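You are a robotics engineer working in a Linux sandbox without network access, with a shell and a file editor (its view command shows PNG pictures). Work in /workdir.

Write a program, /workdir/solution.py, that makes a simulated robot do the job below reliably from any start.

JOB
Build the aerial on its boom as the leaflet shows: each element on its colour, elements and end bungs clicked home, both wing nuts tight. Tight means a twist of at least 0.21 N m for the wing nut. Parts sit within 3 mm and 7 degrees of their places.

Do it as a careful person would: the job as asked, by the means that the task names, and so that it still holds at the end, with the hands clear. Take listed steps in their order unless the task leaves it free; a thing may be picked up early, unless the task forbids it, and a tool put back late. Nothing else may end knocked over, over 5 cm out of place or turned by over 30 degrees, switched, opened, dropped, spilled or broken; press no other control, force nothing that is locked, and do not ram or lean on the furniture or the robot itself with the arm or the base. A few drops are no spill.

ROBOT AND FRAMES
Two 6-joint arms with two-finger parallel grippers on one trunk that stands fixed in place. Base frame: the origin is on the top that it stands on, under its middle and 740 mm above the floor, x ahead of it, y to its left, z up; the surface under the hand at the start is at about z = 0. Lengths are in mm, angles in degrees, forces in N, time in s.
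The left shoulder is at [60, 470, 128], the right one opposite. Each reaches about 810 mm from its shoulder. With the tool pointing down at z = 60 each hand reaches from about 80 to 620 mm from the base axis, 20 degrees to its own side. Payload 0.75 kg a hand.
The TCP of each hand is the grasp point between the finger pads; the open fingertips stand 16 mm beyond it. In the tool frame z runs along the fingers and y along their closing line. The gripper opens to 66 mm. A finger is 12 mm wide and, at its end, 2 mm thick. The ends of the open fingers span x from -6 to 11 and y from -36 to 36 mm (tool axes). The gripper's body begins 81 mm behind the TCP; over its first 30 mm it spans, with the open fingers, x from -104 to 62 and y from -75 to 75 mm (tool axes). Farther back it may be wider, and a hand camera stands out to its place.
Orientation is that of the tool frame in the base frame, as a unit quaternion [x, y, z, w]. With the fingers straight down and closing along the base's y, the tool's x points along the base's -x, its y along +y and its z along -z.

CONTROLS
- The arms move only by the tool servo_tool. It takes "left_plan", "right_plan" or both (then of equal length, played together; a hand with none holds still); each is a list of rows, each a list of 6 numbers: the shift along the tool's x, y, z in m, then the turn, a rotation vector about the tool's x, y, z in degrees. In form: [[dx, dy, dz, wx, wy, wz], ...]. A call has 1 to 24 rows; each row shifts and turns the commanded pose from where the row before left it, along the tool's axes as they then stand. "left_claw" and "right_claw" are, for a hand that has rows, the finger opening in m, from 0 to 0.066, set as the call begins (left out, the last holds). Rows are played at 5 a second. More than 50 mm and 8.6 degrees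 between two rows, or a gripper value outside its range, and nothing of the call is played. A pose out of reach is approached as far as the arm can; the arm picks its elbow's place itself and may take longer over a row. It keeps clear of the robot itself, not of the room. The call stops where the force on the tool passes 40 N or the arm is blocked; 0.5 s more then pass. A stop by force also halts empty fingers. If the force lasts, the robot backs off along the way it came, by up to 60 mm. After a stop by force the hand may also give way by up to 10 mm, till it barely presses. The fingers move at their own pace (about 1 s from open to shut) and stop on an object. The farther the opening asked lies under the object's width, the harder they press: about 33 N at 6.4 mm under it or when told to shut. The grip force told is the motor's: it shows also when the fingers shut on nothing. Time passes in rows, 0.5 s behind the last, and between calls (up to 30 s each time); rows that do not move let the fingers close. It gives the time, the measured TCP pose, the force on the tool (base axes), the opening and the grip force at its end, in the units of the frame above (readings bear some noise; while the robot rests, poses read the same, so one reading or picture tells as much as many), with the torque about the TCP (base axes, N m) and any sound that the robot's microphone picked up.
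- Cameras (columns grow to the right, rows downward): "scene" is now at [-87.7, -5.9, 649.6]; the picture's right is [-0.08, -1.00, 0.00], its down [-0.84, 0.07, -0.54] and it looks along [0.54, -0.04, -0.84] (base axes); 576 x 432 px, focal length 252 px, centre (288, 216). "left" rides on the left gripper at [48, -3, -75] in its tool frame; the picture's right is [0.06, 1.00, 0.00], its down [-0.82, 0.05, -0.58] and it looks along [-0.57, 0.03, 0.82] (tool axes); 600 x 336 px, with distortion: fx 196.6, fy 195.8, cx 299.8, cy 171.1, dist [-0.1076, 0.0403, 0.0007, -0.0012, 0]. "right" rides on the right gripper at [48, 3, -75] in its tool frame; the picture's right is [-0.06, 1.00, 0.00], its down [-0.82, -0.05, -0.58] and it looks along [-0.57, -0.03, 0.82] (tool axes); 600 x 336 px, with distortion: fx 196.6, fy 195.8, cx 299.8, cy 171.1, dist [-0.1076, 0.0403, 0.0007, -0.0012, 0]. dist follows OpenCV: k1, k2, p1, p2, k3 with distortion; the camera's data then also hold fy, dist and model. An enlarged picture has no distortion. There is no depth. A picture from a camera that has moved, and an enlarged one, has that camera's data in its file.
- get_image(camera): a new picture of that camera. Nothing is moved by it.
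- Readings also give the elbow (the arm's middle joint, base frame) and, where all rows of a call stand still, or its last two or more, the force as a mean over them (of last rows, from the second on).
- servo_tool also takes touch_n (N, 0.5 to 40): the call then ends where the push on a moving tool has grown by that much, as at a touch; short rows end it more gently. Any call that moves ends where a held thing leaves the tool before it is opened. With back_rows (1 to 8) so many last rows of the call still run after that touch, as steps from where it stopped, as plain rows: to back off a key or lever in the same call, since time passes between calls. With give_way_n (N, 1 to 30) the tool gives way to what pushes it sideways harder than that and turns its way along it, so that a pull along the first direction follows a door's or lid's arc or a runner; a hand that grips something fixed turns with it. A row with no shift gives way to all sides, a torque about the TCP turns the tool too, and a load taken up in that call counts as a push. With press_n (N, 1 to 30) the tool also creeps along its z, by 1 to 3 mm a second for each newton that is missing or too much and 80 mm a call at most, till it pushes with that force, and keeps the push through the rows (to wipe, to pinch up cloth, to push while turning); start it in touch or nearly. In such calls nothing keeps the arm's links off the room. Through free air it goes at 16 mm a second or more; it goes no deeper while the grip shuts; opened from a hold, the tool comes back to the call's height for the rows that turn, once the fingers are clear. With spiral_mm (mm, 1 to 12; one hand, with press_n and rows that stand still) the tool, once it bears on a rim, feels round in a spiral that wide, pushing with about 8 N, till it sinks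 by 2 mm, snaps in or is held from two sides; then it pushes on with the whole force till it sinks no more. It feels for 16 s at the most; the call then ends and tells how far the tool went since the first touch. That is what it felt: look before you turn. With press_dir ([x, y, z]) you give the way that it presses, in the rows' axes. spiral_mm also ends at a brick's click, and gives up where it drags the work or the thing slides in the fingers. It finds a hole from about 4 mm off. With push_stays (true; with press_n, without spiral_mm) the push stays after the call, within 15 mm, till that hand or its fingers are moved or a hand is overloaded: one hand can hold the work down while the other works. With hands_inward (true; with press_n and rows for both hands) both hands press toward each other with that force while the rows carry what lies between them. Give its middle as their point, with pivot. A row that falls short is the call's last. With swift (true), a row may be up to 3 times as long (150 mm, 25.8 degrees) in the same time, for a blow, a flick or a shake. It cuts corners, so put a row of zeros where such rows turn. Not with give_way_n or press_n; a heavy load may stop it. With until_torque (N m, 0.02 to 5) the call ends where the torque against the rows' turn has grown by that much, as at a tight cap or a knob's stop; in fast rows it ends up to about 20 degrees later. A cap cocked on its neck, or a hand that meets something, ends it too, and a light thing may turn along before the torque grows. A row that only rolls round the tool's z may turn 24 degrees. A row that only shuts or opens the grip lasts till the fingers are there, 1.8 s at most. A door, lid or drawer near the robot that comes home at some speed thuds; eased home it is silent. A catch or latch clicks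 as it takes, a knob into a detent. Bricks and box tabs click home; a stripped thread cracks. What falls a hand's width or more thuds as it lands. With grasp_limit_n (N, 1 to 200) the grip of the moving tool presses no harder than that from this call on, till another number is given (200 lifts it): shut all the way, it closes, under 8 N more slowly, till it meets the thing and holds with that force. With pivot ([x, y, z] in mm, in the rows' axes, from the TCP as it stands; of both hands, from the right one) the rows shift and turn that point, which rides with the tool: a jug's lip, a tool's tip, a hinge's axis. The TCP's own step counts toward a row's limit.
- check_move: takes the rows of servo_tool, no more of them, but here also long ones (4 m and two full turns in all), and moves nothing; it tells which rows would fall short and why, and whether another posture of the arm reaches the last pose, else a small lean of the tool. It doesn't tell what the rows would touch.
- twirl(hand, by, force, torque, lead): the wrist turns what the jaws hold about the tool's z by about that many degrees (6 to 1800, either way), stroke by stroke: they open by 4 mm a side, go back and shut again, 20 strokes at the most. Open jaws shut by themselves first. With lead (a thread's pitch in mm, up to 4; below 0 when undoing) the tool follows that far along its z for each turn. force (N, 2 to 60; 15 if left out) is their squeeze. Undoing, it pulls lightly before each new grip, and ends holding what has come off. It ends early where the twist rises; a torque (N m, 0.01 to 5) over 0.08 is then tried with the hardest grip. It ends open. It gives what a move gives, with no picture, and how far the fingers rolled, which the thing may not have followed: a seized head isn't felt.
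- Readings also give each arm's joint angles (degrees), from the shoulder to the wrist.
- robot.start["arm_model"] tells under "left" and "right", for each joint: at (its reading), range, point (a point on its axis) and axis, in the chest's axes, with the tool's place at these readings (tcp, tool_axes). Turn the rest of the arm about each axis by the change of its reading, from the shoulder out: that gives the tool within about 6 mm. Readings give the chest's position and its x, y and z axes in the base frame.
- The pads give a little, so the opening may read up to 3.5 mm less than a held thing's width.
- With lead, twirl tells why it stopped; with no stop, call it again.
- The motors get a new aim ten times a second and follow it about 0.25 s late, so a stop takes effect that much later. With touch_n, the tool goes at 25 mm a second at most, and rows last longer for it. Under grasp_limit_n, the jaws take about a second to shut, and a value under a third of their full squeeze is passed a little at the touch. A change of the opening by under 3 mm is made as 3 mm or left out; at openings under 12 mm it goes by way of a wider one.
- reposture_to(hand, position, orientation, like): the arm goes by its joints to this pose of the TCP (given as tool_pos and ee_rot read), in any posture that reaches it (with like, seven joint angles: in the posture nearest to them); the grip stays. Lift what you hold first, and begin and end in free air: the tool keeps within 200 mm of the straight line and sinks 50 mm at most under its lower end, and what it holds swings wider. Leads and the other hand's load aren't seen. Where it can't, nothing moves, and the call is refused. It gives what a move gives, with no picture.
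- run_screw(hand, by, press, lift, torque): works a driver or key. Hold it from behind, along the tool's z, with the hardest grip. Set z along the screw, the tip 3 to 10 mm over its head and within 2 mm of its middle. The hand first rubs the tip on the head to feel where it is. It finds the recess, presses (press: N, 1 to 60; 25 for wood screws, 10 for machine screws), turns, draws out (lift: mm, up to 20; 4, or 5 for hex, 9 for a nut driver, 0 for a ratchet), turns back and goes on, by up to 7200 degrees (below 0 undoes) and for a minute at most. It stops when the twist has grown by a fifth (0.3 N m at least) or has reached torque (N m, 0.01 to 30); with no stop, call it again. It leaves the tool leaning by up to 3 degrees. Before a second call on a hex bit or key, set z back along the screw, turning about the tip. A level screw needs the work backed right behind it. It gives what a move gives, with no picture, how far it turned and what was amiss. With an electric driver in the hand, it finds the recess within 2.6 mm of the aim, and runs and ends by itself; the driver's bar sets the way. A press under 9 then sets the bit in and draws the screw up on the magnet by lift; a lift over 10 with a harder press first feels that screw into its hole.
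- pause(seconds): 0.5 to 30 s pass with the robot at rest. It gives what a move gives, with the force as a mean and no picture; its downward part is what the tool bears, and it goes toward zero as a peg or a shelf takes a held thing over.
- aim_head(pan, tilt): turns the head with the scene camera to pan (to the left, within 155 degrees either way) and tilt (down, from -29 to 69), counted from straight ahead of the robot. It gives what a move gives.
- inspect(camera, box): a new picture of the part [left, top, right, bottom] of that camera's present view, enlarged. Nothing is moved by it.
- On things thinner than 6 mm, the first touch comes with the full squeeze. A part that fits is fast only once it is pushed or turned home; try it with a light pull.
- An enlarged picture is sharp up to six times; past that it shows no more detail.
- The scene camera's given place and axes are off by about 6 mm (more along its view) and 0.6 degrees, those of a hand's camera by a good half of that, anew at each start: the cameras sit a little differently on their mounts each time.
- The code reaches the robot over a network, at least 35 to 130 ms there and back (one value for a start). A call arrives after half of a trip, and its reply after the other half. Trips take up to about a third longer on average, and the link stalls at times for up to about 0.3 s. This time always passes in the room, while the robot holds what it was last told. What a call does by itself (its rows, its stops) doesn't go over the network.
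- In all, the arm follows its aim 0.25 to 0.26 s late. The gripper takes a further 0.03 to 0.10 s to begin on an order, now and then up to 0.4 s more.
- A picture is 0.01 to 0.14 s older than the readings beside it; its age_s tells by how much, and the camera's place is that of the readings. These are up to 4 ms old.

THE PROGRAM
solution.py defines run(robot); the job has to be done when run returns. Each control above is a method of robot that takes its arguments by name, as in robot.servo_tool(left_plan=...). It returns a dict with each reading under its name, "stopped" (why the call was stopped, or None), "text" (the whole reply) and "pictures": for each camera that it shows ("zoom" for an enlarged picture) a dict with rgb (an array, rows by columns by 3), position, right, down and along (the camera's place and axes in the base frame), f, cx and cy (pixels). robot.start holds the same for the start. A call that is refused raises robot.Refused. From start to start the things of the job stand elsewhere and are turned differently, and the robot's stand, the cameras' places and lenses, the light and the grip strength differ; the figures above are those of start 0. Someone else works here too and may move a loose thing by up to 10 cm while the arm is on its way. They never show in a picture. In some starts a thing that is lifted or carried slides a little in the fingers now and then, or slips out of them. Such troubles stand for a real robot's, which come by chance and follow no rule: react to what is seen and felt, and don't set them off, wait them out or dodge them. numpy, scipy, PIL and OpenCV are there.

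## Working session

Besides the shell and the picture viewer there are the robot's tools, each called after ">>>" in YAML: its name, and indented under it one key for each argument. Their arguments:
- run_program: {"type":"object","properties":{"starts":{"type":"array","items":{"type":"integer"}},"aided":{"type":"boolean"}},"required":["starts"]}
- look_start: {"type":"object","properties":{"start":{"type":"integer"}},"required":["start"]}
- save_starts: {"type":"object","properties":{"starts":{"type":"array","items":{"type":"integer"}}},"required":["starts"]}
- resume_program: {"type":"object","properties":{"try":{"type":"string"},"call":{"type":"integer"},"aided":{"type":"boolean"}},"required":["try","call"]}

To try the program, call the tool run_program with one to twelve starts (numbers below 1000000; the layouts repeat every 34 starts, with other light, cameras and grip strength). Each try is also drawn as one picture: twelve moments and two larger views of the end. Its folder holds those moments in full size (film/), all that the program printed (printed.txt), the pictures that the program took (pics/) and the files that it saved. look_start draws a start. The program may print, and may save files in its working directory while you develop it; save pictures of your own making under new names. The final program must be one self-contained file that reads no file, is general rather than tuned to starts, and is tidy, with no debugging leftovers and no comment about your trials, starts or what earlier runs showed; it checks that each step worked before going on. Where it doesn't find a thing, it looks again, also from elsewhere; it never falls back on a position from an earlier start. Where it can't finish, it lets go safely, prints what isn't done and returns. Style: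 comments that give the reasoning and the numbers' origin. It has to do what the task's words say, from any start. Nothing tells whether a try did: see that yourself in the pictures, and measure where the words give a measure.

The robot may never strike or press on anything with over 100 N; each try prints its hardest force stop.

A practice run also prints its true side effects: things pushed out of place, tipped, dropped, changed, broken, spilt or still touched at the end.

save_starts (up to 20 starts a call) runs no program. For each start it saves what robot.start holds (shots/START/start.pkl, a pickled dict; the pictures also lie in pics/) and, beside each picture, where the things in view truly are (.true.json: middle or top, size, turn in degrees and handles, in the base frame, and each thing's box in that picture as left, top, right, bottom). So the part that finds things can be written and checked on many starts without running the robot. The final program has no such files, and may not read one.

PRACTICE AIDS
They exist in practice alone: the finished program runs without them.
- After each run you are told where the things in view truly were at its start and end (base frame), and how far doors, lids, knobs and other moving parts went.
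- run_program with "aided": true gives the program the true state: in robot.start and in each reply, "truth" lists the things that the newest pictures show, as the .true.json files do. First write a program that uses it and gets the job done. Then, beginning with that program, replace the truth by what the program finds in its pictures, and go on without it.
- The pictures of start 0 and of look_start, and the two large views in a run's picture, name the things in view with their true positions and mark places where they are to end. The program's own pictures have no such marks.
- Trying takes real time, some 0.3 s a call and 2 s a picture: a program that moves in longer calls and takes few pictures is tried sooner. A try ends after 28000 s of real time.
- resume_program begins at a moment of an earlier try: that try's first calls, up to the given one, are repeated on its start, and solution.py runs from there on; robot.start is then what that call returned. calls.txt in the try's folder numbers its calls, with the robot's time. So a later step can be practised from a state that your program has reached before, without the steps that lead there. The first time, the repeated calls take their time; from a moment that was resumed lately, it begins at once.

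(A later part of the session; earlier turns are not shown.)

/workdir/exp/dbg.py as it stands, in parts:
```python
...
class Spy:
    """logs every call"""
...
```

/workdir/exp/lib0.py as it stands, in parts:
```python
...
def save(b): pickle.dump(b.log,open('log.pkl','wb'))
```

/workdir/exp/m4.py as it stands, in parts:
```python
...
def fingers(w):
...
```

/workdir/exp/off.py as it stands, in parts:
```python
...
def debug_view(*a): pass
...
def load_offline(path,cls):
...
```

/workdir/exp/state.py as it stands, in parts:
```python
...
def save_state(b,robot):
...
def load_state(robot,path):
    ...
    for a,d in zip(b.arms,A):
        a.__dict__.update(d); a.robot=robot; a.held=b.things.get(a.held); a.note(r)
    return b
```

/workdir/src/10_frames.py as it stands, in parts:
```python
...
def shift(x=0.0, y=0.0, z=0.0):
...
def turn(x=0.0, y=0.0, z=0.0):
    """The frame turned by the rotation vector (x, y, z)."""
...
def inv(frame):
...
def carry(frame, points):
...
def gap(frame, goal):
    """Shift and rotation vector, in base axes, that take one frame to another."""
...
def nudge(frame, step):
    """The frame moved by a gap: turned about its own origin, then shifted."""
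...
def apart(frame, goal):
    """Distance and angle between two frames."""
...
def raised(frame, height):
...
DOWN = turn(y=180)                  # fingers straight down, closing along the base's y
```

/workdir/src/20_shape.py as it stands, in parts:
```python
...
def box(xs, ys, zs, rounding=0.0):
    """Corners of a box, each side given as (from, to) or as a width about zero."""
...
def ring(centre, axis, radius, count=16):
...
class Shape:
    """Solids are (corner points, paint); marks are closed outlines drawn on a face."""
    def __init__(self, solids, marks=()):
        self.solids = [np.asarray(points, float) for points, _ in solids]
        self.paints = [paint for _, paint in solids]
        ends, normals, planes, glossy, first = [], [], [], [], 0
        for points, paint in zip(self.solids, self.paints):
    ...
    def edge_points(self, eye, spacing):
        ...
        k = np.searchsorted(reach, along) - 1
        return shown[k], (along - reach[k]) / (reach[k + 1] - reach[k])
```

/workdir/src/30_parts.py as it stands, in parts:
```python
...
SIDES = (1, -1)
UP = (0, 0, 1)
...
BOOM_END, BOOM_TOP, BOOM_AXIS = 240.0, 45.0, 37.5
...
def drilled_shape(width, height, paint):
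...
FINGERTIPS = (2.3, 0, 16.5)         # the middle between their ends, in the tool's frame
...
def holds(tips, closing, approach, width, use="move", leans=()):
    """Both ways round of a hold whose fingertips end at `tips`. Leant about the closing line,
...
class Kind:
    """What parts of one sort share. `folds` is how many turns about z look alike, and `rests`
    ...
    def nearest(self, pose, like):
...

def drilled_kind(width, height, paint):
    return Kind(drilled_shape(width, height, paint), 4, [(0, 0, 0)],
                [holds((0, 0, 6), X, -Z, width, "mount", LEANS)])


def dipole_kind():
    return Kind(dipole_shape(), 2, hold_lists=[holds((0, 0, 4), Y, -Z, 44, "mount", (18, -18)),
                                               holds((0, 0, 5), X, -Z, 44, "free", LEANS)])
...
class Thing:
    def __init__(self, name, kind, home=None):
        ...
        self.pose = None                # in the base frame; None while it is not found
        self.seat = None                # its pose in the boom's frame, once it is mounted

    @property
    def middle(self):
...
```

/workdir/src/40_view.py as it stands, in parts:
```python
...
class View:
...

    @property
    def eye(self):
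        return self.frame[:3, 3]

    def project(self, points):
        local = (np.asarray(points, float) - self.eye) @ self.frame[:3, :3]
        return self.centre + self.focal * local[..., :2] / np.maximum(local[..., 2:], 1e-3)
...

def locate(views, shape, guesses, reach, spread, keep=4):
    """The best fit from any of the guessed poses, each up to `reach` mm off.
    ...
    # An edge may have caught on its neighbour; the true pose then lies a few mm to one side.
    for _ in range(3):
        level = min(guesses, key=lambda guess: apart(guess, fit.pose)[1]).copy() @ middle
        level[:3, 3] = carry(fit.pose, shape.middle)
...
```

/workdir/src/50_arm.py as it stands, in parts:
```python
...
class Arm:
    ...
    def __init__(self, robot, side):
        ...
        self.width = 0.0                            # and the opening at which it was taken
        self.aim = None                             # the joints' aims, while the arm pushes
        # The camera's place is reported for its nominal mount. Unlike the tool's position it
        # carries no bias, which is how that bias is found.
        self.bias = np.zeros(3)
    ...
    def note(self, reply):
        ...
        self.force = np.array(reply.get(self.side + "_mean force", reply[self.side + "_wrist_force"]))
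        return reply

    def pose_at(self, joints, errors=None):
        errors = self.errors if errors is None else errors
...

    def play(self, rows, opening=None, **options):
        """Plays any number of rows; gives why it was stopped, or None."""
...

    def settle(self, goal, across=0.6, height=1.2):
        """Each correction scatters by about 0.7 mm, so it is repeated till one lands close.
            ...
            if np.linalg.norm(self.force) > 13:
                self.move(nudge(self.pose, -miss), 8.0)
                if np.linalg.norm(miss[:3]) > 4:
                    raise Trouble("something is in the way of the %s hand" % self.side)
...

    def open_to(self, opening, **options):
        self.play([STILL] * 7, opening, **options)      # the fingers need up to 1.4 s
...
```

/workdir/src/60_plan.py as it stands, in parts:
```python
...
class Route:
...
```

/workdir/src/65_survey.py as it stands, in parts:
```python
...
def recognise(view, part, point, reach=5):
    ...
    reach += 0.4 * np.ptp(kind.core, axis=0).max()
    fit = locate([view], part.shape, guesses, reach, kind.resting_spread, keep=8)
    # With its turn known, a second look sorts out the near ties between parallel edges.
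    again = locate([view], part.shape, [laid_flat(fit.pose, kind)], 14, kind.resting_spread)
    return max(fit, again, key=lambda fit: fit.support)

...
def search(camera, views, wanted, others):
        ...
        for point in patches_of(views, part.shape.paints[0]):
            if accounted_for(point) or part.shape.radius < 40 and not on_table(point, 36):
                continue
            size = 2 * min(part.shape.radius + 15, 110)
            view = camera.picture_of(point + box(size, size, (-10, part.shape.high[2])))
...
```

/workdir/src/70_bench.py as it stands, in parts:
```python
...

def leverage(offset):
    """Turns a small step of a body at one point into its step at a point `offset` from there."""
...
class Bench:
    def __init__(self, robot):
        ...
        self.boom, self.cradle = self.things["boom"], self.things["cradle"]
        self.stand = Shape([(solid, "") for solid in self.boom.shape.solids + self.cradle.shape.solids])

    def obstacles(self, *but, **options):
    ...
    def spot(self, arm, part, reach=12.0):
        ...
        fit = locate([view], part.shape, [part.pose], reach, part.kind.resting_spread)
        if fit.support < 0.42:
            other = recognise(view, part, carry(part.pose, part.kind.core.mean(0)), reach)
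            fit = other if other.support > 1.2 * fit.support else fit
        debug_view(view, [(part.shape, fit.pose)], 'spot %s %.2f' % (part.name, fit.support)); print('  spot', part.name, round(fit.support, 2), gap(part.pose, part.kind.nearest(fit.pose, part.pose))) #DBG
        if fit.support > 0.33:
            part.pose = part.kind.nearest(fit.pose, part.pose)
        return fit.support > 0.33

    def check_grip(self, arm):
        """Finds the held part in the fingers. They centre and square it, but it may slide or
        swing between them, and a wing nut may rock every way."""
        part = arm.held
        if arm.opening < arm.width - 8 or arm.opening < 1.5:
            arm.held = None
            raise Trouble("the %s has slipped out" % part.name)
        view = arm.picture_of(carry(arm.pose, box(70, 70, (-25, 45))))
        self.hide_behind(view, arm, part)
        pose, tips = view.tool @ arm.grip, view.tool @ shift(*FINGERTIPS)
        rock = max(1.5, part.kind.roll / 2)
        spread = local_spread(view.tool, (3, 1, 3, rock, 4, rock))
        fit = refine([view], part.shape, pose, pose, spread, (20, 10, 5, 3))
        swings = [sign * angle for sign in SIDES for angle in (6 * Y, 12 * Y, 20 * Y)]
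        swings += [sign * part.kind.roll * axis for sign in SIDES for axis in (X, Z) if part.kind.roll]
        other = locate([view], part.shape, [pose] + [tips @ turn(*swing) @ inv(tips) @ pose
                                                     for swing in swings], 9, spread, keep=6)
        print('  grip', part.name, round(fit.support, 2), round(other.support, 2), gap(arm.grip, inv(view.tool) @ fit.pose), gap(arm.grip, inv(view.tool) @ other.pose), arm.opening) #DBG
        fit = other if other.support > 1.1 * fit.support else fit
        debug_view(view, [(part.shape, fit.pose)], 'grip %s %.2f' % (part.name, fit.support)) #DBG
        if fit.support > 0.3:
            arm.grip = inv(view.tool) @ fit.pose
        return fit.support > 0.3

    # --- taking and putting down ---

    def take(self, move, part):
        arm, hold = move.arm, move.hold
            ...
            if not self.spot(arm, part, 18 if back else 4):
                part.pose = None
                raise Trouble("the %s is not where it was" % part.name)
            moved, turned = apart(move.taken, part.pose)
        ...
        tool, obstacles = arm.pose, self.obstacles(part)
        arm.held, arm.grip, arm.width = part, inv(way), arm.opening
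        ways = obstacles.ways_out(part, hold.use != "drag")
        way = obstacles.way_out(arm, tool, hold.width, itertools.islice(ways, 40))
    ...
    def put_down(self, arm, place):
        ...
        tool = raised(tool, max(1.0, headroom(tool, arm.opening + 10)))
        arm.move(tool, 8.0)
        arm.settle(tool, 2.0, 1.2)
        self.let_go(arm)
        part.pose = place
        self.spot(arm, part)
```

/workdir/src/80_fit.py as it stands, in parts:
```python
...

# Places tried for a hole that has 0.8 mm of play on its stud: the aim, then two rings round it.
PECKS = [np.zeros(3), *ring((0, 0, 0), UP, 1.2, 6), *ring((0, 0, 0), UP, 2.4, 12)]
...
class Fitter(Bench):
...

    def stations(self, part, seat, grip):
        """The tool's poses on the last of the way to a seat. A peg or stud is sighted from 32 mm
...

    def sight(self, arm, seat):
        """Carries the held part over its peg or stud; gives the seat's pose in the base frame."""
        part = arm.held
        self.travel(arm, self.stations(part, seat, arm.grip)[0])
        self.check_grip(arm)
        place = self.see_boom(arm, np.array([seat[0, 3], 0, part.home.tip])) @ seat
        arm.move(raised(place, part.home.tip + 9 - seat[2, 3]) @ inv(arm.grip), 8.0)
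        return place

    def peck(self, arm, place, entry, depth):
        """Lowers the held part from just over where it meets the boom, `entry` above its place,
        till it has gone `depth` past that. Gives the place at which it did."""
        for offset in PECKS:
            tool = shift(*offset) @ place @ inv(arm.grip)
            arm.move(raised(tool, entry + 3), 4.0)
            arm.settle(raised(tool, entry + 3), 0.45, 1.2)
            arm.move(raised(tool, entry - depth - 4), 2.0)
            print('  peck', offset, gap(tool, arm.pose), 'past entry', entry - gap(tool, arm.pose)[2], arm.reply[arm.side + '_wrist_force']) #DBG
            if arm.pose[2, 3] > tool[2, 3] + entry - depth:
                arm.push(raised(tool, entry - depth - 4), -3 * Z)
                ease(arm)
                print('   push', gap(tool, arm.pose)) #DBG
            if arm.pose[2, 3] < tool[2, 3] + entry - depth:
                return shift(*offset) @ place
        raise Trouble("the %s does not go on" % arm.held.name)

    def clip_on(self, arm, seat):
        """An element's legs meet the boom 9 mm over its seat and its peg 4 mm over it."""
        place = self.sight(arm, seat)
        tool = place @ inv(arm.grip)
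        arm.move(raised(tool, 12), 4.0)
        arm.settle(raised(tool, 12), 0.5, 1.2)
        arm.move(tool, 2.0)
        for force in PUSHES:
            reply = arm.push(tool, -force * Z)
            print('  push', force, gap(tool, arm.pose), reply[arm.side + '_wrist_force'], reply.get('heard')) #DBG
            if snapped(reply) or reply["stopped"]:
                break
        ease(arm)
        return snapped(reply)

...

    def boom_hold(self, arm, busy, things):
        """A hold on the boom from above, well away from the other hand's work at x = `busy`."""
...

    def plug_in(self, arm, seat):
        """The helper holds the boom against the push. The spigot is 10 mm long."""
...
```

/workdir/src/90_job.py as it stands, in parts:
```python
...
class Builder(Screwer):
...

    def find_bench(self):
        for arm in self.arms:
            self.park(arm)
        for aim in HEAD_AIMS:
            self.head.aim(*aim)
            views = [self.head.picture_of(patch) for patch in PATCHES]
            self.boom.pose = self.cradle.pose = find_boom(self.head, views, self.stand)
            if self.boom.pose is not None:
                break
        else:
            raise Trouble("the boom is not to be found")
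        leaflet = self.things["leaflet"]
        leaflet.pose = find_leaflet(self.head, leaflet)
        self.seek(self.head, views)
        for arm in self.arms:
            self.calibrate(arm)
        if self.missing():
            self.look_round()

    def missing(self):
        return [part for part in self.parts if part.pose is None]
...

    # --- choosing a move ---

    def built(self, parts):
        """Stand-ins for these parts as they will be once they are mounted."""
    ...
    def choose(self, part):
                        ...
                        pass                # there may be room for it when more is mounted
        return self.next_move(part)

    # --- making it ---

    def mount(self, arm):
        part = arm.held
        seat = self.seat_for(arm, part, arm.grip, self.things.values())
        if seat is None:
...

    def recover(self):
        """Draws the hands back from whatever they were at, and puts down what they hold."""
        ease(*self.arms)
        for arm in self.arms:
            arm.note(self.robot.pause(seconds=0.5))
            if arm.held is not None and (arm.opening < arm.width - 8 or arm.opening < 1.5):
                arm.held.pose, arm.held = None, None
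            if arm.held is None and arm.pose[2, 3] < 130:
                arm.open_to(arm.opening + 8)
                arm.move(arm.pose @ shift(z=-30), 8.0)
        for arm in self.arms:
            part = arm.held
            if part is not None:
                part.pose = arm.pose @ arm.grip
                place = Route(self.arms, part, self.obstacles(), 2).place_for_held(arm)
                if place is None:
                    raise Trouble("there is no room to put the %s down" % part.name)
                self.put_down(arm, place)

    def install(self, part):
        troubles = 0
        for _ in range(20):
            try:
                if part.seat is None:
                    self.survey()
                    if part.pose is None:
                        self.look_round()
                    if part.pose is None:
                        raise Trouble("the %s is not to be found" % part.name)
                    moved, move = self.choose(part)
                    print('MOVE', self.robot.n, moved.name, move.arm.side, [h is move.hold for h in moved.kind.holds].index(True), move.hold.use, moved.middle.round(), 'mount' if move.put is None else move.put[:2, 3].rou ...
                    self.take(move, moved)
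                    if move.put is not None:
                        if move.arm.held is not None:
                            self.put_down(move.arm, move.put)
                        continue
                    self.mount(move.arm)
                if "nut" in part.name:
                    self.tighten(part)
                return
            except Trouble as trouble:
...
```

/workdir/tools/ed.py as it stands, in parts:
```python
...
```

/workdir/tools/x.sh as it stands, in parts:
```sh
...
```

```bash
cd /workdir && python3 - <<'E'
import sys; sys.path.insert(0,'tools')
from ed import *
edit('src/20_shape.py',
'''        self.paints = [paint for _, paint in solids]
''','''        self.paints, self.marks = [paint for _, paint in solids], marks
''',
'''        return shown[k], (along - reach[k]) / (reach[k + 1] - reach[k])
''','''        return shown[k], (along - reach[k]) / (reach[k + 1] - reach[k])


def joined(pieces):
    """One shape out of several, each given with its pose."""
    return Shape([(carry(pose, solid), paint) for shape, pose in pieces
                  for solid, paint in zip(shape.solids, shape.paints)],
                 [(carry(pose, outline), pose[:3, :3] @ normal) for shape, pose in pieces
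                  for outline, normal in shape.marks])
''')
edit('src/30_parts.py',
'''def drilled_kind(width, height, paint):
    return Kind(drilled_shape(width, height, paint), 4, [(0, 0, 0)],
                [holds((0, 0, 6), X, -Z, width, "mount", LEANS)])
''','''def drilled_kind(width, height, paint):
    """These lie on a side only after a fall."""
    return Kind(drilled_shape(width, height, paint), 4, [(0, 0, 0), (90, 0, 0)],
                [holds((0, 0, 6), X, -Z, width, "mount", LEANS),
                 holds((0, 0, height / 3), X, -Y - Z, width),
                 holds((0, 0, height / 2), X, -Y, width, leans=LEANS)])
''',
'''        self.seat = None                # its pose in the boom's frame, once it is mounted
''','''        self.seat = None                # its pose in the boom's frame, once it is mounted
        self.mirages = []               # places where it seemed to be, but a hand didn't see it
''')
edit('src/40_view.py','def locate(views, shape, guesses, reach, spread, keep=4):','def locate(views, shape, guesses, reach, spread, keep=4, restarts=3):',
'''    for _ in range(3):
        level''','''    for _ in range(restarts):
        level''')
edit('src/65_survey.py','kind.resting_spread, keep=8)','kind.resting_spread, keep=8, restarts=0)',
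'''    again = locate([view], part.shape, [laid_flat(fit.pose, kind)], 14, kind.resting_spread)
''','''    again = locate([view], part.shape, [laid_flat(fit.pose, kind)], 14, kind.resting_spread,
                   restarts=2 * (fit.support > 0.25))
''',
'''            if accounted_for(point) or part.shape.radius < 40 and not on_table(point, 36):
                continue
''','''            if (accounted_for(point) or part.shape.radius < 40 and not on_table(point, 36)
                    or any(np.linalg.norm(point - other) < 20 for other in part.mirages)):
                continue
''')
edit('src/50_arm.py',
'''        self.aim = None                             # the joints' aims, while the arm pushes
''','''        self.aim = None                             # the joints' aims, while the arm pushes
        self.clicked = False                        # set when something is heard to snap home
''',
'''        return reply

    def pose_at''','''        self.clicked |= any(word in (reply.get("heard") or "") for word in ("snap", "click"))
        return reply

    def pose_at''',
'''                self.move(nudge(self.pose, -miss), 8.0)
''','''                self.relieve()
''',
'''    def open_to(''','''    def relieve(self):
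        """Takes the load off a blocked arm: each aim goes back by what its joint has given."""
        for _ in range(3):
            if np.linalg.norm(self.force) > 8:
                self.aim = self.aim_for(self.pose, -0.8 * self.force)
                strain({self: self.joints})
                self.aim = None

    def open_to(''')

edit('src/70_bench.py',
'''        self.stand = Shape([(solid, "") for solid in self.boom.shape.solids + self.cradle.shape.solids])
''','''        self.stand = joined([(self.boom.shape, np.eye(4)), (self.cradle.shape, np.eye(4))])
''',
'''        if fit.support < 0.42:
            other = recognise(view, part, carry(part.pose, part.kind.core.mean(0)), reach)
            fit = other if other.support > 1.2 * fit.support else fit
''','''        if fit.support < 0.6:
            other = recognise(view, part, carry(part.pose, part.kind.core.mean(0)), reach)
            fit = other if other.support > 1.1 * fit.support else fit
''',
'''        if fit.support > 0.33:
            part.pose = part.kind.nearest(fit.pose, part.pose)
        return fit.support > 0.33
''','''        if fit.support > SEEN:
            part.pose = part.kind.nearest(fit.pose, part.pose)
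        return fit.support > SEEN
''',
'''def leverage(''','''SEEN = 0.38             # a hand's pictures bear out over 0.45 of a part's edges where it is


def leverage(''')
swap('src/70_bench.py','    def check_grip(','    # --- taking and putting down','''    def check_grip(self, arm):
        """Finds the held part in the fingers. They centre and square it, but it may slide or
        swing between them, and a wing nut may rock every way. False if it can't be made out."""
        part = arm.held
        if arm.empty:
            raise Trouble("the %s has slipped out" % part.name)
        view = arm.picture_of(carry(arm.pose, box(70, 70, (-25, 45))))
        self.hide_behind(view, arm, part)
        pose, tips = view.tool @ arm.grip, view.tool @ shift(*FINGERTIPS - 5 * Z)
        rock = max(1.5, part.kind.roll / 2)
        spread = local_spread(view.tool, (3, 1, 3, rock, 4, rock))
        fit = refine([view], part.shape, pose, pose, spread, (20, 10, 5, 3))
        slight = [sign * angle * Y for sign in SIDES for angle in (0, 6, 12, 20)][1:]
        slight += [sign * part.kind.roll * axis for sign in SIDES for axis in (X, Z) if part.kind.roll]
        for swings, reach in ((slight, 9), (np.arange(-120, 121, 10)[:, None] * Y, 22)):
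            other = locate([view], part.shape, [tips @ turn(*swing) @ inv(tips) @ pose
                                                for swing in swings], reach, spread, keep=6)
            print('  grip', part.name, round(fit.support, 2), round(other.support, 2), gap(arm.grip, inv(view.tool) @ fit.pose), gap(arm.grip, inv(view.tool) @ other.pose), arm.opening) #DBG
            fit = other if other.support > 1.1 * fit.support else fit
            if fit.support > 0.5:
                break
        debug_view(view, [(part.shape, fit.pose)], 'grip %s %.2f' % (part.name, fit.support)) #DBG
        if fit.support > SEEN:
            arm.grip = inv(view.tool) @ fit.pose
        return fit.support > SEEN

''')
edit('src/50_arm.py','''    def play(self''','''    @property
    def empty(self):
        """Whether the fingers have shut past the width at which they took a part."""
        return self.opening < max(1.5, self.width - 8)

    def play(self''')
edit('src/70_bench.py','''                part.pose = None
                raise Trouble("the %s is not where it was" % part.name)''','''                part.mirages.append(part.middle)
                part.pose = None
                raise Trouble("the %s is not where it was" % part.name)''',
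'''        arm.held, arm.grip, arm.width = part, inv(way), arm.opening
''','''        arm.held, arm.grip, arm.width, part.mirages = part, inv(way), arm.opening, []
''',
'''        arm.move(tool, 8.0)
        arm.settle(tool, 2.0, 1.2)
        self.let_go(arm)
''','''        arm.move(tool, 8.0)
        arm.settle(tool, 2.0, 1.2, strict=False)
        self.let_go(arm)
''')
edit('src/50_arm.py','def settle(self, goal, across=0.6, height=1.2):','def settle(self, goal, across=0.6, height=1.2, strict=True):',
'if np.linalg.norm(miss[:3]) > 4:','if strict and np.linalg.norm(miss[:3]) > 4:')

swap('src/80_fit.py','# Places tried for a hole','    def stations(','''# Places tried for a hole that has 0.8 mm of play on its stud, in three rounds.
PECKS = [[0 * Z, *ring(0 * Z, UP, 1.2, 6)], [0 * Z, *ring(0 * Z, UP, 1.6, 8)], ring(0 * Z, UP, 2.6, 12)]
PUSHES = (4, 10, 15, 20, 24, 27, 30)        # N; push fits go home at 5 to about 25


class Fitter(Bench):

    def slide_boom(self, way):
        self.boom.pose = self.boom.pose @ shift(x=way)
        for part in self.parts:
            if part.seat is not None:
                part.pose = self.boom.pose @ part.seat

    def see_boom(self, arm, point, reach=8):
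        """The boom's pose as this hand sees it round a point of it, true to 0.3 mm there.

        The mounted parts hide much of it, so they help to find it; but as some of them have
        play, the last fit is of the boom alone."""
        guess = self.boom.pose
        view = arm.picture_of(carry(guess, point + box(70 + 2 * reach, 50, (-20, 10))))
        near = [part for part in self.parts
                if part.seat is not None and abs(part.seat[0, 3] - point[0]) < 120]

        def fit_from(shape, start, deviations, reaches):
            lever = leverage(guess[:3, :3] @ (shape.middle - point))
            spread = lever @ local_spread(guess, deviations) @ lever.T
            return refine([view], shape, start, start, spread, reaches)

        self.hide_behind(view, arm, self.boom, *near)
        aerial = joined([(self.boom.shape, np.eye(4))] + [(part.shape, part.seat) for part in near])
        fit = max((fit_from(aerial, guess @ shift(x, y), (3, 3, 1, .5, .4, .5), (12, 6, 3))
                   for x in range(-reach, reach + 1, 2) for y in (-1.5, 1.5)),
                  key=lambda fit: fit.support)
        print('  aerial', round(fit.support, 2), carry(inv(guess) @ fit.pose, point) - point, gap(guess, fit.pose)[3:]) #DBG
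        if fit.support < SEEN:
            raise Trouble("the boom can't be made out")
        view.blockers += [(part.shape, fit.pose @ part.seat, 0.5) for part in near]
        fit = fit_from(self.boom.shape, fit.pose, (.7, .7, .5, .3, .3, .3), (4, 3))
        debug_view(view, [(self.boom.shape, fit.pose)], 'boom %.2f' % fit.support); print('  boom', round(fit.support, 2), carry(inv(guess) @ fit.pose, point) - point, gap(guess, fit.pose)[3:]) #DBG
        self.slide_boom((carry(inv(guess) @ fit.pose, point) - point)[0])
        return fit.pose

''')
swap('src/80_fit.py','    def sight(','    def boom_hold(','''    def sight(self, arm, seat):
        """Carries the held part over its peg or stud; gives the seat's pose in the base frame."""
        part = arm.held
        self.approach(arm, seat)
        place = self.see_boom(arm, np.array([seat[0, 3], 0, part.home.tip])) @ seat
        arm.move(raised(place, part.home.tip + 9 - seat[2, 3]) @ inv(arm.grip), 8.0)
        return place

    def approach(self, arm, seat):
        """Brings the held part to the first station, and sees that it still sits as it should."""
        part, station = arm.held, self.stations(arm.held, seat, arm.grip)[0]
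        if apart(arm.pose, station)[0] < 45:
            arm.move(station, 8.0)
        else:
            self.travel(arm, station)
        if not self.check_grip(arm) or apart(station, self.stations(part, seat, arm.grip)[0])[1] > 20:
            raise Trouble("the %s has swung round in the fingers" % part.name)

    @staticmethod
    def short_of(arm, place):
        """How far the held part still has to go down."""
        return (arm.pose @ arm.grip)[2, 3] - place[2, 3]

    def clip_on(self, arm, seat, _):
        """An element's legs meet the boom 9 mm over its seat and its peg 4 mm over it."""
        place = self.sight(arm, seat)
        tool = place @ inv(arm.grip)
        arm.move(raised(tool, 12), 4.0)
        arm.settle(raised(tool, 12), 0.5, 1.2)
        arm.move(tool, 2.0)
        for force in PUSHES:
            if arm.clicked or arm.reply["stopped"] or force > 4 and self.short_of(arm, place) > 7:
                break
            arm.push(tool, -force * Z)
            print('  push', force, gap(tool, arm.pose), arm.force, arm.clicked) #DBG
        ease(arm)
        arm.relieve()
        return arm.clicked

    def peck(self, arm, place, entry, offsets):
        """Lowers the held part from just over its stud's tip, which it meets `entry` above its
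        place, till it has gone 4 mm past that. Gives the place at which it did, or None."""
        for tried in (shift(*offset) @ place for offset in offsets):
            tool = tried @ inv(arm.grip)
            arm.move(raised(tool, entry + 3), 4.0)
            arm.settle(raised(tool, entry + 3), 0.45, 1.2)
            arm.move(raised(tool, entry - 7), 2.0)
            print('  peck', (tried - place)[:2, 3], gap(tool, arm.pose), 'past entry', round(entry - gap(tool, arm.pose)[2], 1), arm.force) #DBG
            if self.short_of(arm, place) > entry - 4 and arm.force[2] < 10:
                arm.push(raised(tool, entry - 7), -3 * Z)       # only the joints may have stuck
                ease(arm)
                print('   push', gap(tool, arm.pose), arm.force) #DBG
            if self.short_of(arm, place) < entry - 4:
                return tried
            arm.relieve()
        return None

    def slip_on(self, arm, seat, attempt):
        """Lowers a part over a stud, and presses it down with 4 N."""
        entry = arm.held.home.tip - arm.held.home.roof - seat[2, 3]
        place = self.peck(arm, self.sight(arm, seat), entry, PECKS[attempt])
        grip = arm.grip
        # The hand also sinks where the part has only given way in the fingers.
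        if place is None or not self.check_grip(arm) or np.any(np.array(apart(grip, arm.grip)) > (3, 8)):
            return False
        # From here the stud guides the part, so the hand goes straight down from where it is.
        tool = place @ inv(grip)
        while self.short_of(arm, place) > 4 and arm.force[2] < 15:
            arm.move(raised(tool, max(0, self.short_of(arm, place) - 14)), 3.0)
            print('  down', gap(tool, arm.pose), arm.force) #DBG
        arm.relieve()
        arm.push(tool, -4 * Z)
        print('  push', gap(tool, arm.pose), arm.force) #DBG
        down = self.short_of(arm, place) < 3
        ease(arm)
        return down

''')
swap('src/80_fit.py','    def plug_in(',None,'''    def plug_in(self, arm, seat, _):
        """The helper holds the boom against the push. The spigot is 10 mm long."""
        helper, inward = self.other(arm), self.boom.pose[:3, :3] @ seat[:3, 2]
        end = np.array([np.sign(seat[0, 3]) * BOOM_END, 0, BOOM_AXIS])
        self.approach(arm, seat)
        self.hold_boom(helper, end[0])
        arm.note(helper.reply)
        for back in (20, 13):
            tool = self.see_boom(arm, end, 8 if back > 15 else 0) @ seat @ inv(arm.grip)
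            arm.move(shift(*-back * inward) @ tool, 4.0)
            arm.settle(shift(*-back * inward) @ tool, 0.5, 0.6)
        arm.move(shift(*-5 * inward) @ tool, 1.5)
        print('  in', gap(tool, arm.pose)) #DBG
        helper.note(arm.reply)
        brace = helper.pose
        for force in PUSHES:
            entered = (gap(arm.pose, tool) + gap(brace, helper.pose))[:3] @ inward < 8.5
            if arm.clicked or arm.reply["stopped"] or force > 15 and not entered:
                break
            strain({arm: arm.aim_for(tool, force * inward),
                    helper: helper.aim_for(brace, -force * inward - 2 * Z)})
            print('  push', force, gap(tool, arm.pose), gap(brace, helper.pose), arm.force, helper.force, arm.clicked) #DBG
        ease(arm, helper)
        arm.relieve()
        helper.note(arm.reply)
        self.slide_boom(gap(brace, helper.pose)[:3] @ self.boom.pose[:3, 0])
        if not arm.clicked:
            arm.move(shift(*-20 * inward) @ tool, 4.0)
        helper.open_to(15 + PLAY)
        helper.move(helper.pose @ shift(z=-LOOK_BACK), 10.0)
        arm.note(helper.reply)
        return arm.clicked

    def mount(self, arm):
        part = arm.held
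        seat = self.seat_for(arm, part, arm.grip, self.things.values())
        if seat is None:
            raise Trouble("the %s can't be mounted as it is held" % part.name)
        fitting = (self.plug_in if part.home.tip is None else
                   self.clip_on if "element" in part.name else self.slip_on)
        arm.clicked = False
        for attempt in range(len(PECKS)):
            if fitting(arm, seat, attempt):
                self.let_go(arm, 30)
                return self.check_seat(arm, part, seat)
            self.lift_off(arm)
        raise Trouble("the %s does not go home" % part.name)

    def lift_off(self, arm):
        """Draws the held part straight up off any peg or stud."""
        arm.relieve()
        part, pose = arm.held, inv(self.boom.pose) @ arm.pose @ arm.grip
        if part.home.tip is not None and abs(pose[1, 3]) < 30 and pose[2, 3] < part.home.tip + 5:
            arm.move(raised(arm.pose, part.home.tip + 10 - pose[2, 3]), 4.0)

    def check_seat(self, arm, part, seat):
        """Sees the part and the boom from the same place, so that the arm's errors drop out."""
        part.seat = seat
        self.slide_boom(0)
        boom = self.see_boom(arm, np.array([np.clip(seat[0, 3], -BOOM_END, BOOM_END), 0, BOOM_TOP]), 4)
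        view = arm.picture_of(carry(boom @ seat, box(80, 80, (-5, 25))))
        self.hide_behind(view, arm, part)
        fit = locate([view], part.shape, [boom @ seat], 8, (3, 3, 3, 2, 2, 4))
        debug_view(view, [(part.shape, fit.pose)], 'seat %.2f' % fit.support); print('  seat', part.name, round(fit.support, 2), gap(seat, inv(boom) @ fit.pose)) #DBG
        distance, angle = apart(boom @ seat, fit.pose)
        # What has clicked is home, and a wing nut sits askew till it is turned.
        if not arm.clicked and "nut" not in part.name and (fit.support < SEEN or distance > 3 or angle > 7):
            part.seat, part.pose = None, None
            if fit.support > SEEN:
                self.take_back(arm, part, fit.pose)
            raise Trouble("the %s is not in its place" % part.name)

    def take_back(self, arm, part, pose):
        """Takes a part again, in the grip that has just let it go."""
        tool = pose @ inv(arm.grip)
        arm.move(tool, 6.0)
        arm.settle(tool, 0.8, 1.0)
        arm.open_to(0)
        arm.held, part.pose = part, pose
''')

swap('src/90_job.py','    def find_bench(','    def missing(','''    def find_bench(self):
        for arm in self.arms:
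            self.park(arm)
        leaflet = self.things["leaflet"]
        for aim in HEAD_AIMS:
            self.head.aim(*aim)
            views = [self.head.picture_of(patch) for patch in PATCHES]
            self.boom.pose = self.cradle.pose = find_boom(self.head, views, self.stand)
            leaflet.pose = find_leaflet(self.head, leaflet)
            if self.boom.pose is not None and leaflet.pose is not None:
                break
        else:
            raise Trouble("the boom and the leaflet are not to be found")
        self.seek(self.head, views)
        for arm in self.arms:
            self.calibrate(arm)
        if self.missing():
            self.look_round()

''')
swap('src/90_job.py','    # --- choosing a move','    def built(','''    def look_closely(self, part):
        """The scene camera may be wrong by some mm, or about the way a small part lies."""
        tools = [shift(*part.middle[:2], 110) @ turn(z=yaw) @ DOWN @ turn(y=lean)
                 for lean in (0, 25) for yaw in range(0, 360, 45)]
        for arm, tool in sorted(itertools.product(self.arms, tools),
                                key=lambda pair: -min(leeway(pair[0].joints_for(pair[1])), 10)):
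            if self.way_to(arm, tool) is not None:
                self.call_on(arm)
                self.travel(arm, tool, opening=66)
                if not self.spot(arm, part, 18):
                    part.mirages.append(part.middle)
                    part.pose = None
                return

    def find(self, part):
        """Looks again, then from elsewhere, and at last also where it seemed to be in vain."""
        self.survey()
        if part.pose is None:
            self.look_round()
        if part.pose is None:
            part.mirages = []
            self.survey()
        if part.pose is None:
            raise Trouble("the %s is not to be found" % part.name)

    # --- choosing a move ---

''')
edit('src/90_job.py','''        return self.next_move(part)

''','''        try:
            return self.next_move(part)
        except Trouble:
            self.look_closely(part)
            raise

''')
swap('src/90_job.py','    def mount(self',None,'''    def recover(self):
        """Draws the hands back from whatever they were at, and puts down what they hold."""
        ease(*self.arms)
        for arm in self.arms:
            arm.note(self.robot.pause(seconds=0.5))
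            arm.relieve()
            if arm.held is not None and arm.empty:
                arm.held.pose, arm.held = None, None
            if arm.held is not None:
                self.lift_off(arm)
            elif arm.pose[2, 3] < 130:
                arm.open_to(arm.opening + 8)
                arm.move(arm.pose @ shift(z=-30), 8.0)
        for arm in self.arms:
            part = arm.held
            if part is not None:
                self.check_grip(arm)
                part.pose = arm.pose @ arm.grip
                place = Route(self.arms, part, self.obstacles(), 2).place_for_held(arm)
                if place is None:
                    raise Trouble("there is no room to put the %s down" % part.name)
                self.put_down(arm, place)

    def advance(self, part):
        """Makes the next move toward fitting a part; True once that is done."""
        if part.seat is None:
            self.find(part)
            moved, move = self.choose(part)
            print('MOVE', self.robot.n, moved.name, move.arm.side, [h is move.hold for h in moved.kind.holds].index(True), move.hold.use, moved.middle.round(), 'mount' if move.put is None else move.put[:2, 3].round()) #DBG
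            self.take(move, moved)
            if move.put is not None:
                if move.arm.held is not None:
                    self.put_down(move.arm, move.put)
                return False
            self.mount(move.arm)
        if "nut" in part.name:
            self.tighten(part)
        return True

    def install(self, part):
        """Up to 30 moves, 9 of which may go wrong. A ValueError is a pose that has no solution."""
        troubles, upset = 0, False
        for _ in range(30):
            try:
                if upset:
                    self.recover()
                upset = False
                save_state(self, self.robot) #DBG
                if self.advance(part):
                    return
            except (Trouble, self.robot.Refused, ValueError) as trouble:
                print("Trying again:", trouble)
                if not isinstance(trouble, Trouble): __import__('traceback').print_exc(file=__import__('sys').stdout) #DBG
                troubles, upset = troubles + 1, True
                if troubles > 9:
                    break
                if troubles > DEBUG_TROUBLES: break #DBG
        raise Trouble("the %s can't be fitted" % part.name)

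    def finish(self):
        """Leaves the hands empty and clear."""
        for step in (self.recover, *(functools.partial(self.park, arm) for arm in self.arms)):
            try:
                step()
            except (Trouble, self.robot.Refused, ValueError) as trouble:
                print("While clearing away:", trouble)


def run(robot):
    robot = Spy(robot) #DBG
    builder, done = Builder(robot), []
    if RESUME: builder = load_state(robot, RESUME) #DBG
    try:
        if not RESUME: builder.find_bench() #DBG
        #REAL builder.find_bench()
        for part in builder.parts:
            if RESUME and part.seat is not None and 'nut' not in part.name: done.append(part); continue #DBG
            builder.install(part)
            done.append(part)
    except (Trouble, robot.Refused, ValueError) as trouble:
        print("Stopped:", trouble)
    builder.finish()
    save_state(builder, robot) #DBG
    left = [part.name for part in builder.parts if part not in done]
    print("Not done: " + ", ".join(left) if left else "The aerial is built.")
''')
E
cat >> exp/state.py <<'E'
RESUME=None
DEBUG_TROUBLES=4
E
cat > tools/r.sh <<'E'
#!/bin/bash
# r.sh runs/NNN_startK/stateN.pkl : debug build that resumes
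echo "RESUME='/workdir/$1'" > /tmp/resume.py; shift; /workdir/tools/x.sh /tmp/resume.py "$@"
E
chmod +x tools/r.sh
sed -i 's/^def debug_view(view,items,label): DV.append.*/def debug_view(view,items,label): pass/' exp/s1.py
cat > /tmp/t.py <<'E'
exec(open('/workdir/exp/off.py').read())
b=load_offline('runs/036_start1/state828.pkl',Builder); arm=b.arms[0]
for n,pt in ((212,(-69.4,0,83)),(206,(-69.4,0,45)),(205,(-69.4,0,83))):
  for dx in (0,3,-3):
    b=load_offline('runs/036_start1/state828.pkl',Builder); arm=b.arms[0]
    if n==205: b.things['dipole'].seat=None
    b.slide_boom(dx)
    v=load_view('runs/036_start1/v%d.pkl'%n); keep=v.blockers[:1]
    arm.picture_of=lambda p:v
    def hb(view,arm,*but): view.blockers=list(keep)
    b.hide_behind=hb
    t=time.time(); P=b.see_boom(arm,np.array(pt)); print(time.time()-t)
  Image.fromarray(overlay(v,[(b.boom.shape,P)],2)).save('/tmp/b%d.png'%n)
E
python3 /tmp/t.py; tools/r.sh runs/036_start1/state828.pkl; sed -n 826,831p runs/036_start1/calls.txt | cut -c1-200
```

```text
  aerial 0.57 [-0.03 -0.24  0.42] [0.03 0.41 0.36]
  boom 0.49 [ 0.45 -0.19  0.47] [-0.1   0.45  0.53]
1.4650580883026123
  aerial 0.57 [-3.06 -0.21  0.49] [-0.02  0.45  0.39]
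  boom 0.49 [-2.59 -0.13  0.52] [-0.13  0.5   0.53]
1.4152987003326416
  aerial 0.57 [ 2.94 -0.21  0.49] [-0.02  0.45  0.39]
  boom 0.49 [ 3.41 -0.13  0.52] [-0.13  0.5   0.53]
1.3972046375274658
  aerial 0.71 [ 0.08 -0.78  0.17] [-0.02 -0.07  0.04]
  boom 0.85 [ 0.33 -0.61 -0.18] [-0.04  0.03  0.04]
1.5738294124603271
  aerial 0.71 [-2.92 -0.78  0.16] [-0.01 -0.05  0.06]
  boom 0.85 [-2.68 -0.61 -0.19] [-0.03  0.04  0.04]
1.520883560180664
  aerial 0.71 [ 3.08 -0.78  0.16] [-0.01 -0.05  0.06]
  boom 0.85 [ 3.32 -0.61 -0.19] [-0.03  0.04  0.04]
1.4267587661743164
  aerial 0.56 [ 0.77 -0.51 -0.44] [-0.07  0.    0.04]
  boom 0.57 [ 0.8  -0.49 -0.55] [-0.11  0.02  0.04]
0.3182373046875
  aerial 0.56 [-2.25 -0.51 -0.47] [-0.07 -0.01  0.03]
  boom 0.56 [-2.21 -0.5  -0.58] [-0.1   0.01  0.04]
0.300853967666626
  aerial 0.56 [ 3.75 -0.51 -0.47] [-0.07 -0.01  0.03]
  boom 0.56 [ 3.79 -0.5  -0.58] [-0.1   0.01  0.04]
0.28812146186828613
2302 solution.py
826 1425.9 s servo_tool
827 1426.0 s inspect
828 1426.2 s inspect
829 1432.0 s servo_tool
830 1433.5 s servo_tool
831 1433.6 s inspect
```

>>> resume_program:
  try: "036_start1"
  call: 828
  aided: true

```text
start 1: the program crashed; ended at 1426 s after 0 calls; force stops 0; side effects: none; picture: runs/037_start1/film.png
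truly, at the start (base frame, mm): loop dipole middle [275.0, 403.0, 9.0], turned 96.0 degrees; brass matching block middle [514.0, 45.0, 9.0], turned 49.0 degrees; orange rain cover middle [295.0, 19.0, 11.0], turned 17.0 degrees; three-rod reflector middle [376.0, 294.0, 42.0], turned 90.0 degrees; red element middle [320.0, -521.0, 9.0], turned -48.0 degrees; yellow element middle [463.0, -284.0, 9.0], turned 83.0 degrees; green element middle [431.0, -28.0, 9.0], turned 3.0 degrees; blue element middle [109.0, -229.0, 9.0], turned 14.0 degrees; white element middle [161.0, -27.0, 9.0], turned -113.0 degrees; wing nut middle [367.0, -382.0, 7.0], turned 75.0 degrees; wing nut middle [459.0, -346.0, 7.0], turned 144.0 degrees; black end bung middle [315.0, 187.0, 12.0], turned -113.0 degrees; black end bung middle [237.0, 70.0, 12.0], turned -109.0 degrees; aerial boom middle [378.0, -10.0, 56.0], turned -90.0 degrees; leaflet middle [676.0, -3.0, 133.0], turned -92.0 degrees
truly, at the end (base frame, mm): loop dipole middle [377.0, 60.0, 45.0], turned 90.0 degrees; brass matching block middle [501.0, 186.0, 9.0], turned -1.0 degrees; orange rain cover middle [230.0, 159.0, 11.0], turned -1.0 degrees; three-rod reflector middle [376.0, 294.0, 42.0], turned 90.0 degrees; red element middle [377.0, -9.0, 48.0], turned -90.0 degrees; yellow element middle [377.0, -56.0, 48.0], turned -90.0 degrees; green element middle [377.0, -103.0, 48.0], turned 90.0 degrees; blue element middle [377.0, -150.0, 48.0], turned 90.0 degrees; white element middle [377.0, -197.0, 48.0], turned -90.0 degrees; wing nut middle [367.0, -382.0, 7.0], turned 75.0 degrees; wing nut middle [459.0, -346.0, 7.0], turned 144.0 degrees; black end bung middle [377.0, -252.0, 37.0], turned -91.0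 degrees; black end bung middle [377.0, 233.0, 37.0], turned 180.0 degrees; aerial boom middle [377.0, -9.0, 56.0], turned -90.0 degrees; leaflet middle [676.0, -3.0, 133.0], turned -92.0 degrees
Traceback (most recent call last):
  File "solution.py", line 2225, in run
    builder, done = Builder(robot), []
                    ~~~~~~~^^^^^^^
  File "solution.py", line 1358, in __init__
    self.arms, self.head = [Arm(robot, side) for side in ("left", "right")], Head(robot)
                            ~~~^^^^^^^^^^^^^
  File "solution.py", line 743, in __init__
    self.lens = robot.start["pictures"][side]
                ~~~~~~~~~~~~~~~~~~~~~~~^^^^^^
KeyError: 'left'
```

```bash
cd /workdir && python3 - <<'E'
import sys; sys.path.insert(0,'tools')
from ed import *
edit('src/90_job.py','''    builder, done = Builder(robot), []
    if RESUME: builder = load_state(robot, RESUME) #DBG
''','''    builder, done = load_state(robot, RESUME) if RESUME else Builder(robot), [] #DBG
    #REAL builder, done = Builder(robot), []
''')
edit('exp/state.py','a.__dict__.update(d); a.robot','a.clicked=False; a.__dict__.update(d); a.robot')
E
tools/r.sh runs/036_start1/state828.pkl
```

```text
2302 solution.py
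```

>>> resume_program:
  try: "036_start1"
  call: 828
  aided: true

```text
start 1: the program ran to its end; ended at 2748 s after 637 calls; force stops 0; side effects: none; picture: runs/038_start1/film.png
truly, at the start (base frame, mm): loop dipole middle [275.0, 403.0, 9.0], turned 96.0 degrees; brass matching block middle [514.0, 45.0, 9.0], turned 49.0 degrees; orange rain cover middle [295.0, 19.0, 11.0], turned 17.0 degrees; three-rod reflector middle [376.0, 294.0, 42.0], turned 90.0 degrees; red element middle [320.0, -521.0, 9.0], turned -48.0 degrees; yellow element middle [463.0, -284.0, 9.0], turned 83.0 degrees; green element middle [431.0, -28.0, 9.0], turned 3.0 degrees; blue element middle [109.0, -229.0, 9.0], turned 14.0 degrees; white element middle [161.0, -27.0, 9.0], turned -113.0 degrees; wing nut middle [367.0, -382.0, 7.0], turned 75.0 degrees; wing nut middle [459.0, -346.0, 7.0], turned 144.0 degrees; black end bung middle [315.0, 187.0, 12.0], turned -113.0 degrees; black end bung middle [237.0, 70.0, 12.0], turned -109.0 degrees; aerial boom middle [378.0, -10.0, 56.0], turned -90.0 degrees; leaflet middle [676.0, -3.0, 133.0], turned -92.0 degrees
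truly, at the end (base frame, mm): loop dipole middle [378.0, 61.0, 45.0], turned 88.0 degrees; brass matching block middle [378.0, 61.0, 57.0], turned -92.0 degrees; orange rain cover middle [378.0, 61.0, 60.0], turned -94.0 degrees; three-rod reflector middle [379.0, 161.0, 78.0], turned -90.0 degrees; red element middle [378.0, -7.0, 48.0], turned -90.0 degrees; yellow element middle [378.0, -54.0, 48.0], turned -90.0 degrees; green element middle [378.0, -101.0, 48.0], turned 90.0 degrees; blue element middle [378.0, -148.0, 48.0], turned 90.0 degrees; white element middle [378.0, -195.0, 48.0], turned -90.0 degrees; wing nut middle [379.0, 176.0, 57.0], turned -132.0 degrees; wing nut middle [378.0, 61.0, 79.0], turned -29.0 degrees; black end bung middle [378.0, -250.0, 37.0], turned -94.0 degrees; black end bung middle [379.0, 236.0, 37.0], turned 180.0 degrees
  0.29] [-0.28 -0.11  0.48  0.25 -0.16  0.19] 12.4
[v65]  aerial 0.86 [-0.55  0.23 -1.13] [ 0.04  0.05 -0.11]
[v66]  boom 0.45 [-0.34  0.54 -1.13] [ 0.04  0.05 -0.1 ]
  peck [0. 0.] [ 0.17 -1.03  2.72 -0.34 -0.16  0.06] past entry 5.3 [0.4 0.8 2.2]
  grip second nut 0.66 0.65 [ 0.11  0.12 -0.23 -0.43 -0.43 -0.35] [-0.27  0.13  0.07 -0.4  -1.53 -0.34] 12.4
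[v67]  push [ 0.07 -1.04  2.53 -0.34 -0.33  0.06] [ 0.92 -1.34 12.32]
  aerial 0.72 [ 0.37  0.53 -0.1 ] [-0.43 -0.09 -0.03]
[v68]  boom 0.95 [ 0.37  0.54 -0.13] [-0.45 -0.09 -0.02]
[v69]  seat second nut 0.72 [ 0.78  0.02  2.48 -0.2   0.24  0.36]
  fork left 12 0
[v70]  nut 0.80 [-183.72    0.     53.78] yaw -89
  stroke -113 122.0 False [-0.31 -2.43  0.05 -0.21 -0.43 -0.32]
[v71]  nut 0.74 [-183.06    1.04   53.68] yaw 71
  stroke -93 142.0 False [-1.8  -1.46  0.58 -0.2   0.05  0.08]
[v72]  nut 0.73 [-184.55    1.65   53.35] yaw -128
  stroke -73 160.0 False [-1.76 -1.72 -0.35 -0.24  0.14  0.54]
[v73]  nut 0.79 [-183.12    1.75   53.16] yaw 30
  stroke -51 161.0 False [-1.8  -1.67 -0.29 -0.43  0.62  0.9 ]
[v74]  nut 0.76 [-183.29    1.57   52.93] yaw -149
  stroke -52 161.0 False [-1.89 -1.66  1.15 -0.48  0.1   0.71]
[v75]  nut 0.75 [-182.91    1.77   52.72] yaw -148
  stroke -53 160.0 False [-0.73 -2.12  3.97 -0.26 -0.15  0.31]
[v76]  nut 0.75 [-183.71    0.42   52.34] yaw -148
  stroke -54 161.0 False [-0.69 -1.56 -0.45 -0.48  0.28  0.9 ]
[v77]  nut 0.76 [-182.95    1.26   51.86] yaw 29
  stroke -51 161.0 False [-1.99 -1.82  1.34 -0.25  0.19  0.5 ]
[v78]  nut 0.78 [-182.69    1.6    51.24] yaw 32
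  stroke -53 161.0 False [-0.86 -0.9   1.45 -0.38 -0.01  0.73]
[v79]  nut 0.74 [-183.78    1.34   50.75] yaw -149
  stroke -52 160.0 False [-1.19 -2.13 -1.54 -0.01  0.18  0.45]
[v80]  nut 0.75 [-182.92    1.61   50.46] yaw -149
  stroke -52 160.0 False [-1.26 -1.37  0.14 -0.12  0.25  0.6 ]
[v81]  nut 0.78 [-183.28    1.54   50.29] yaw 31
  stroke -52 111.0 True [-0.81 -2.51 -0.41 -0.49 -0.15  0.31]
   twist 116.0 0.33 15.9 [-4.95  1.37  3.08] [-2.41 -2.05  0.05 -0.11  0.41  0.11]
   twist 122.0 0.4 16.1 [-5.35 -0.45  3.05] [-2.24 -1.89  0.23 -0.11  0.27  0.13]
   twist 128.0 0.42 16.1 [-7.09 -1.26  3.42] [-1.62 -1.74 -0.1  -0.07  0.29  0.24]
   twist 134.0 0.44 16.3 [-8.66 -1.96  0.85] [-1.33 -1.61 -0.02 -0.06  0.32  0.32]
   twist 140.0 0.55 16.3 [-8.61 -2.35  5.98] [-1.39 -1.49 -0.05 -0.21  0.35  0.55]
[v82]  nut 0.75 [-183.37    1.53   49.97] yaw 48
STATE 1465 wall 1294 cpu 62 sim 2748
The aerial is built.
```

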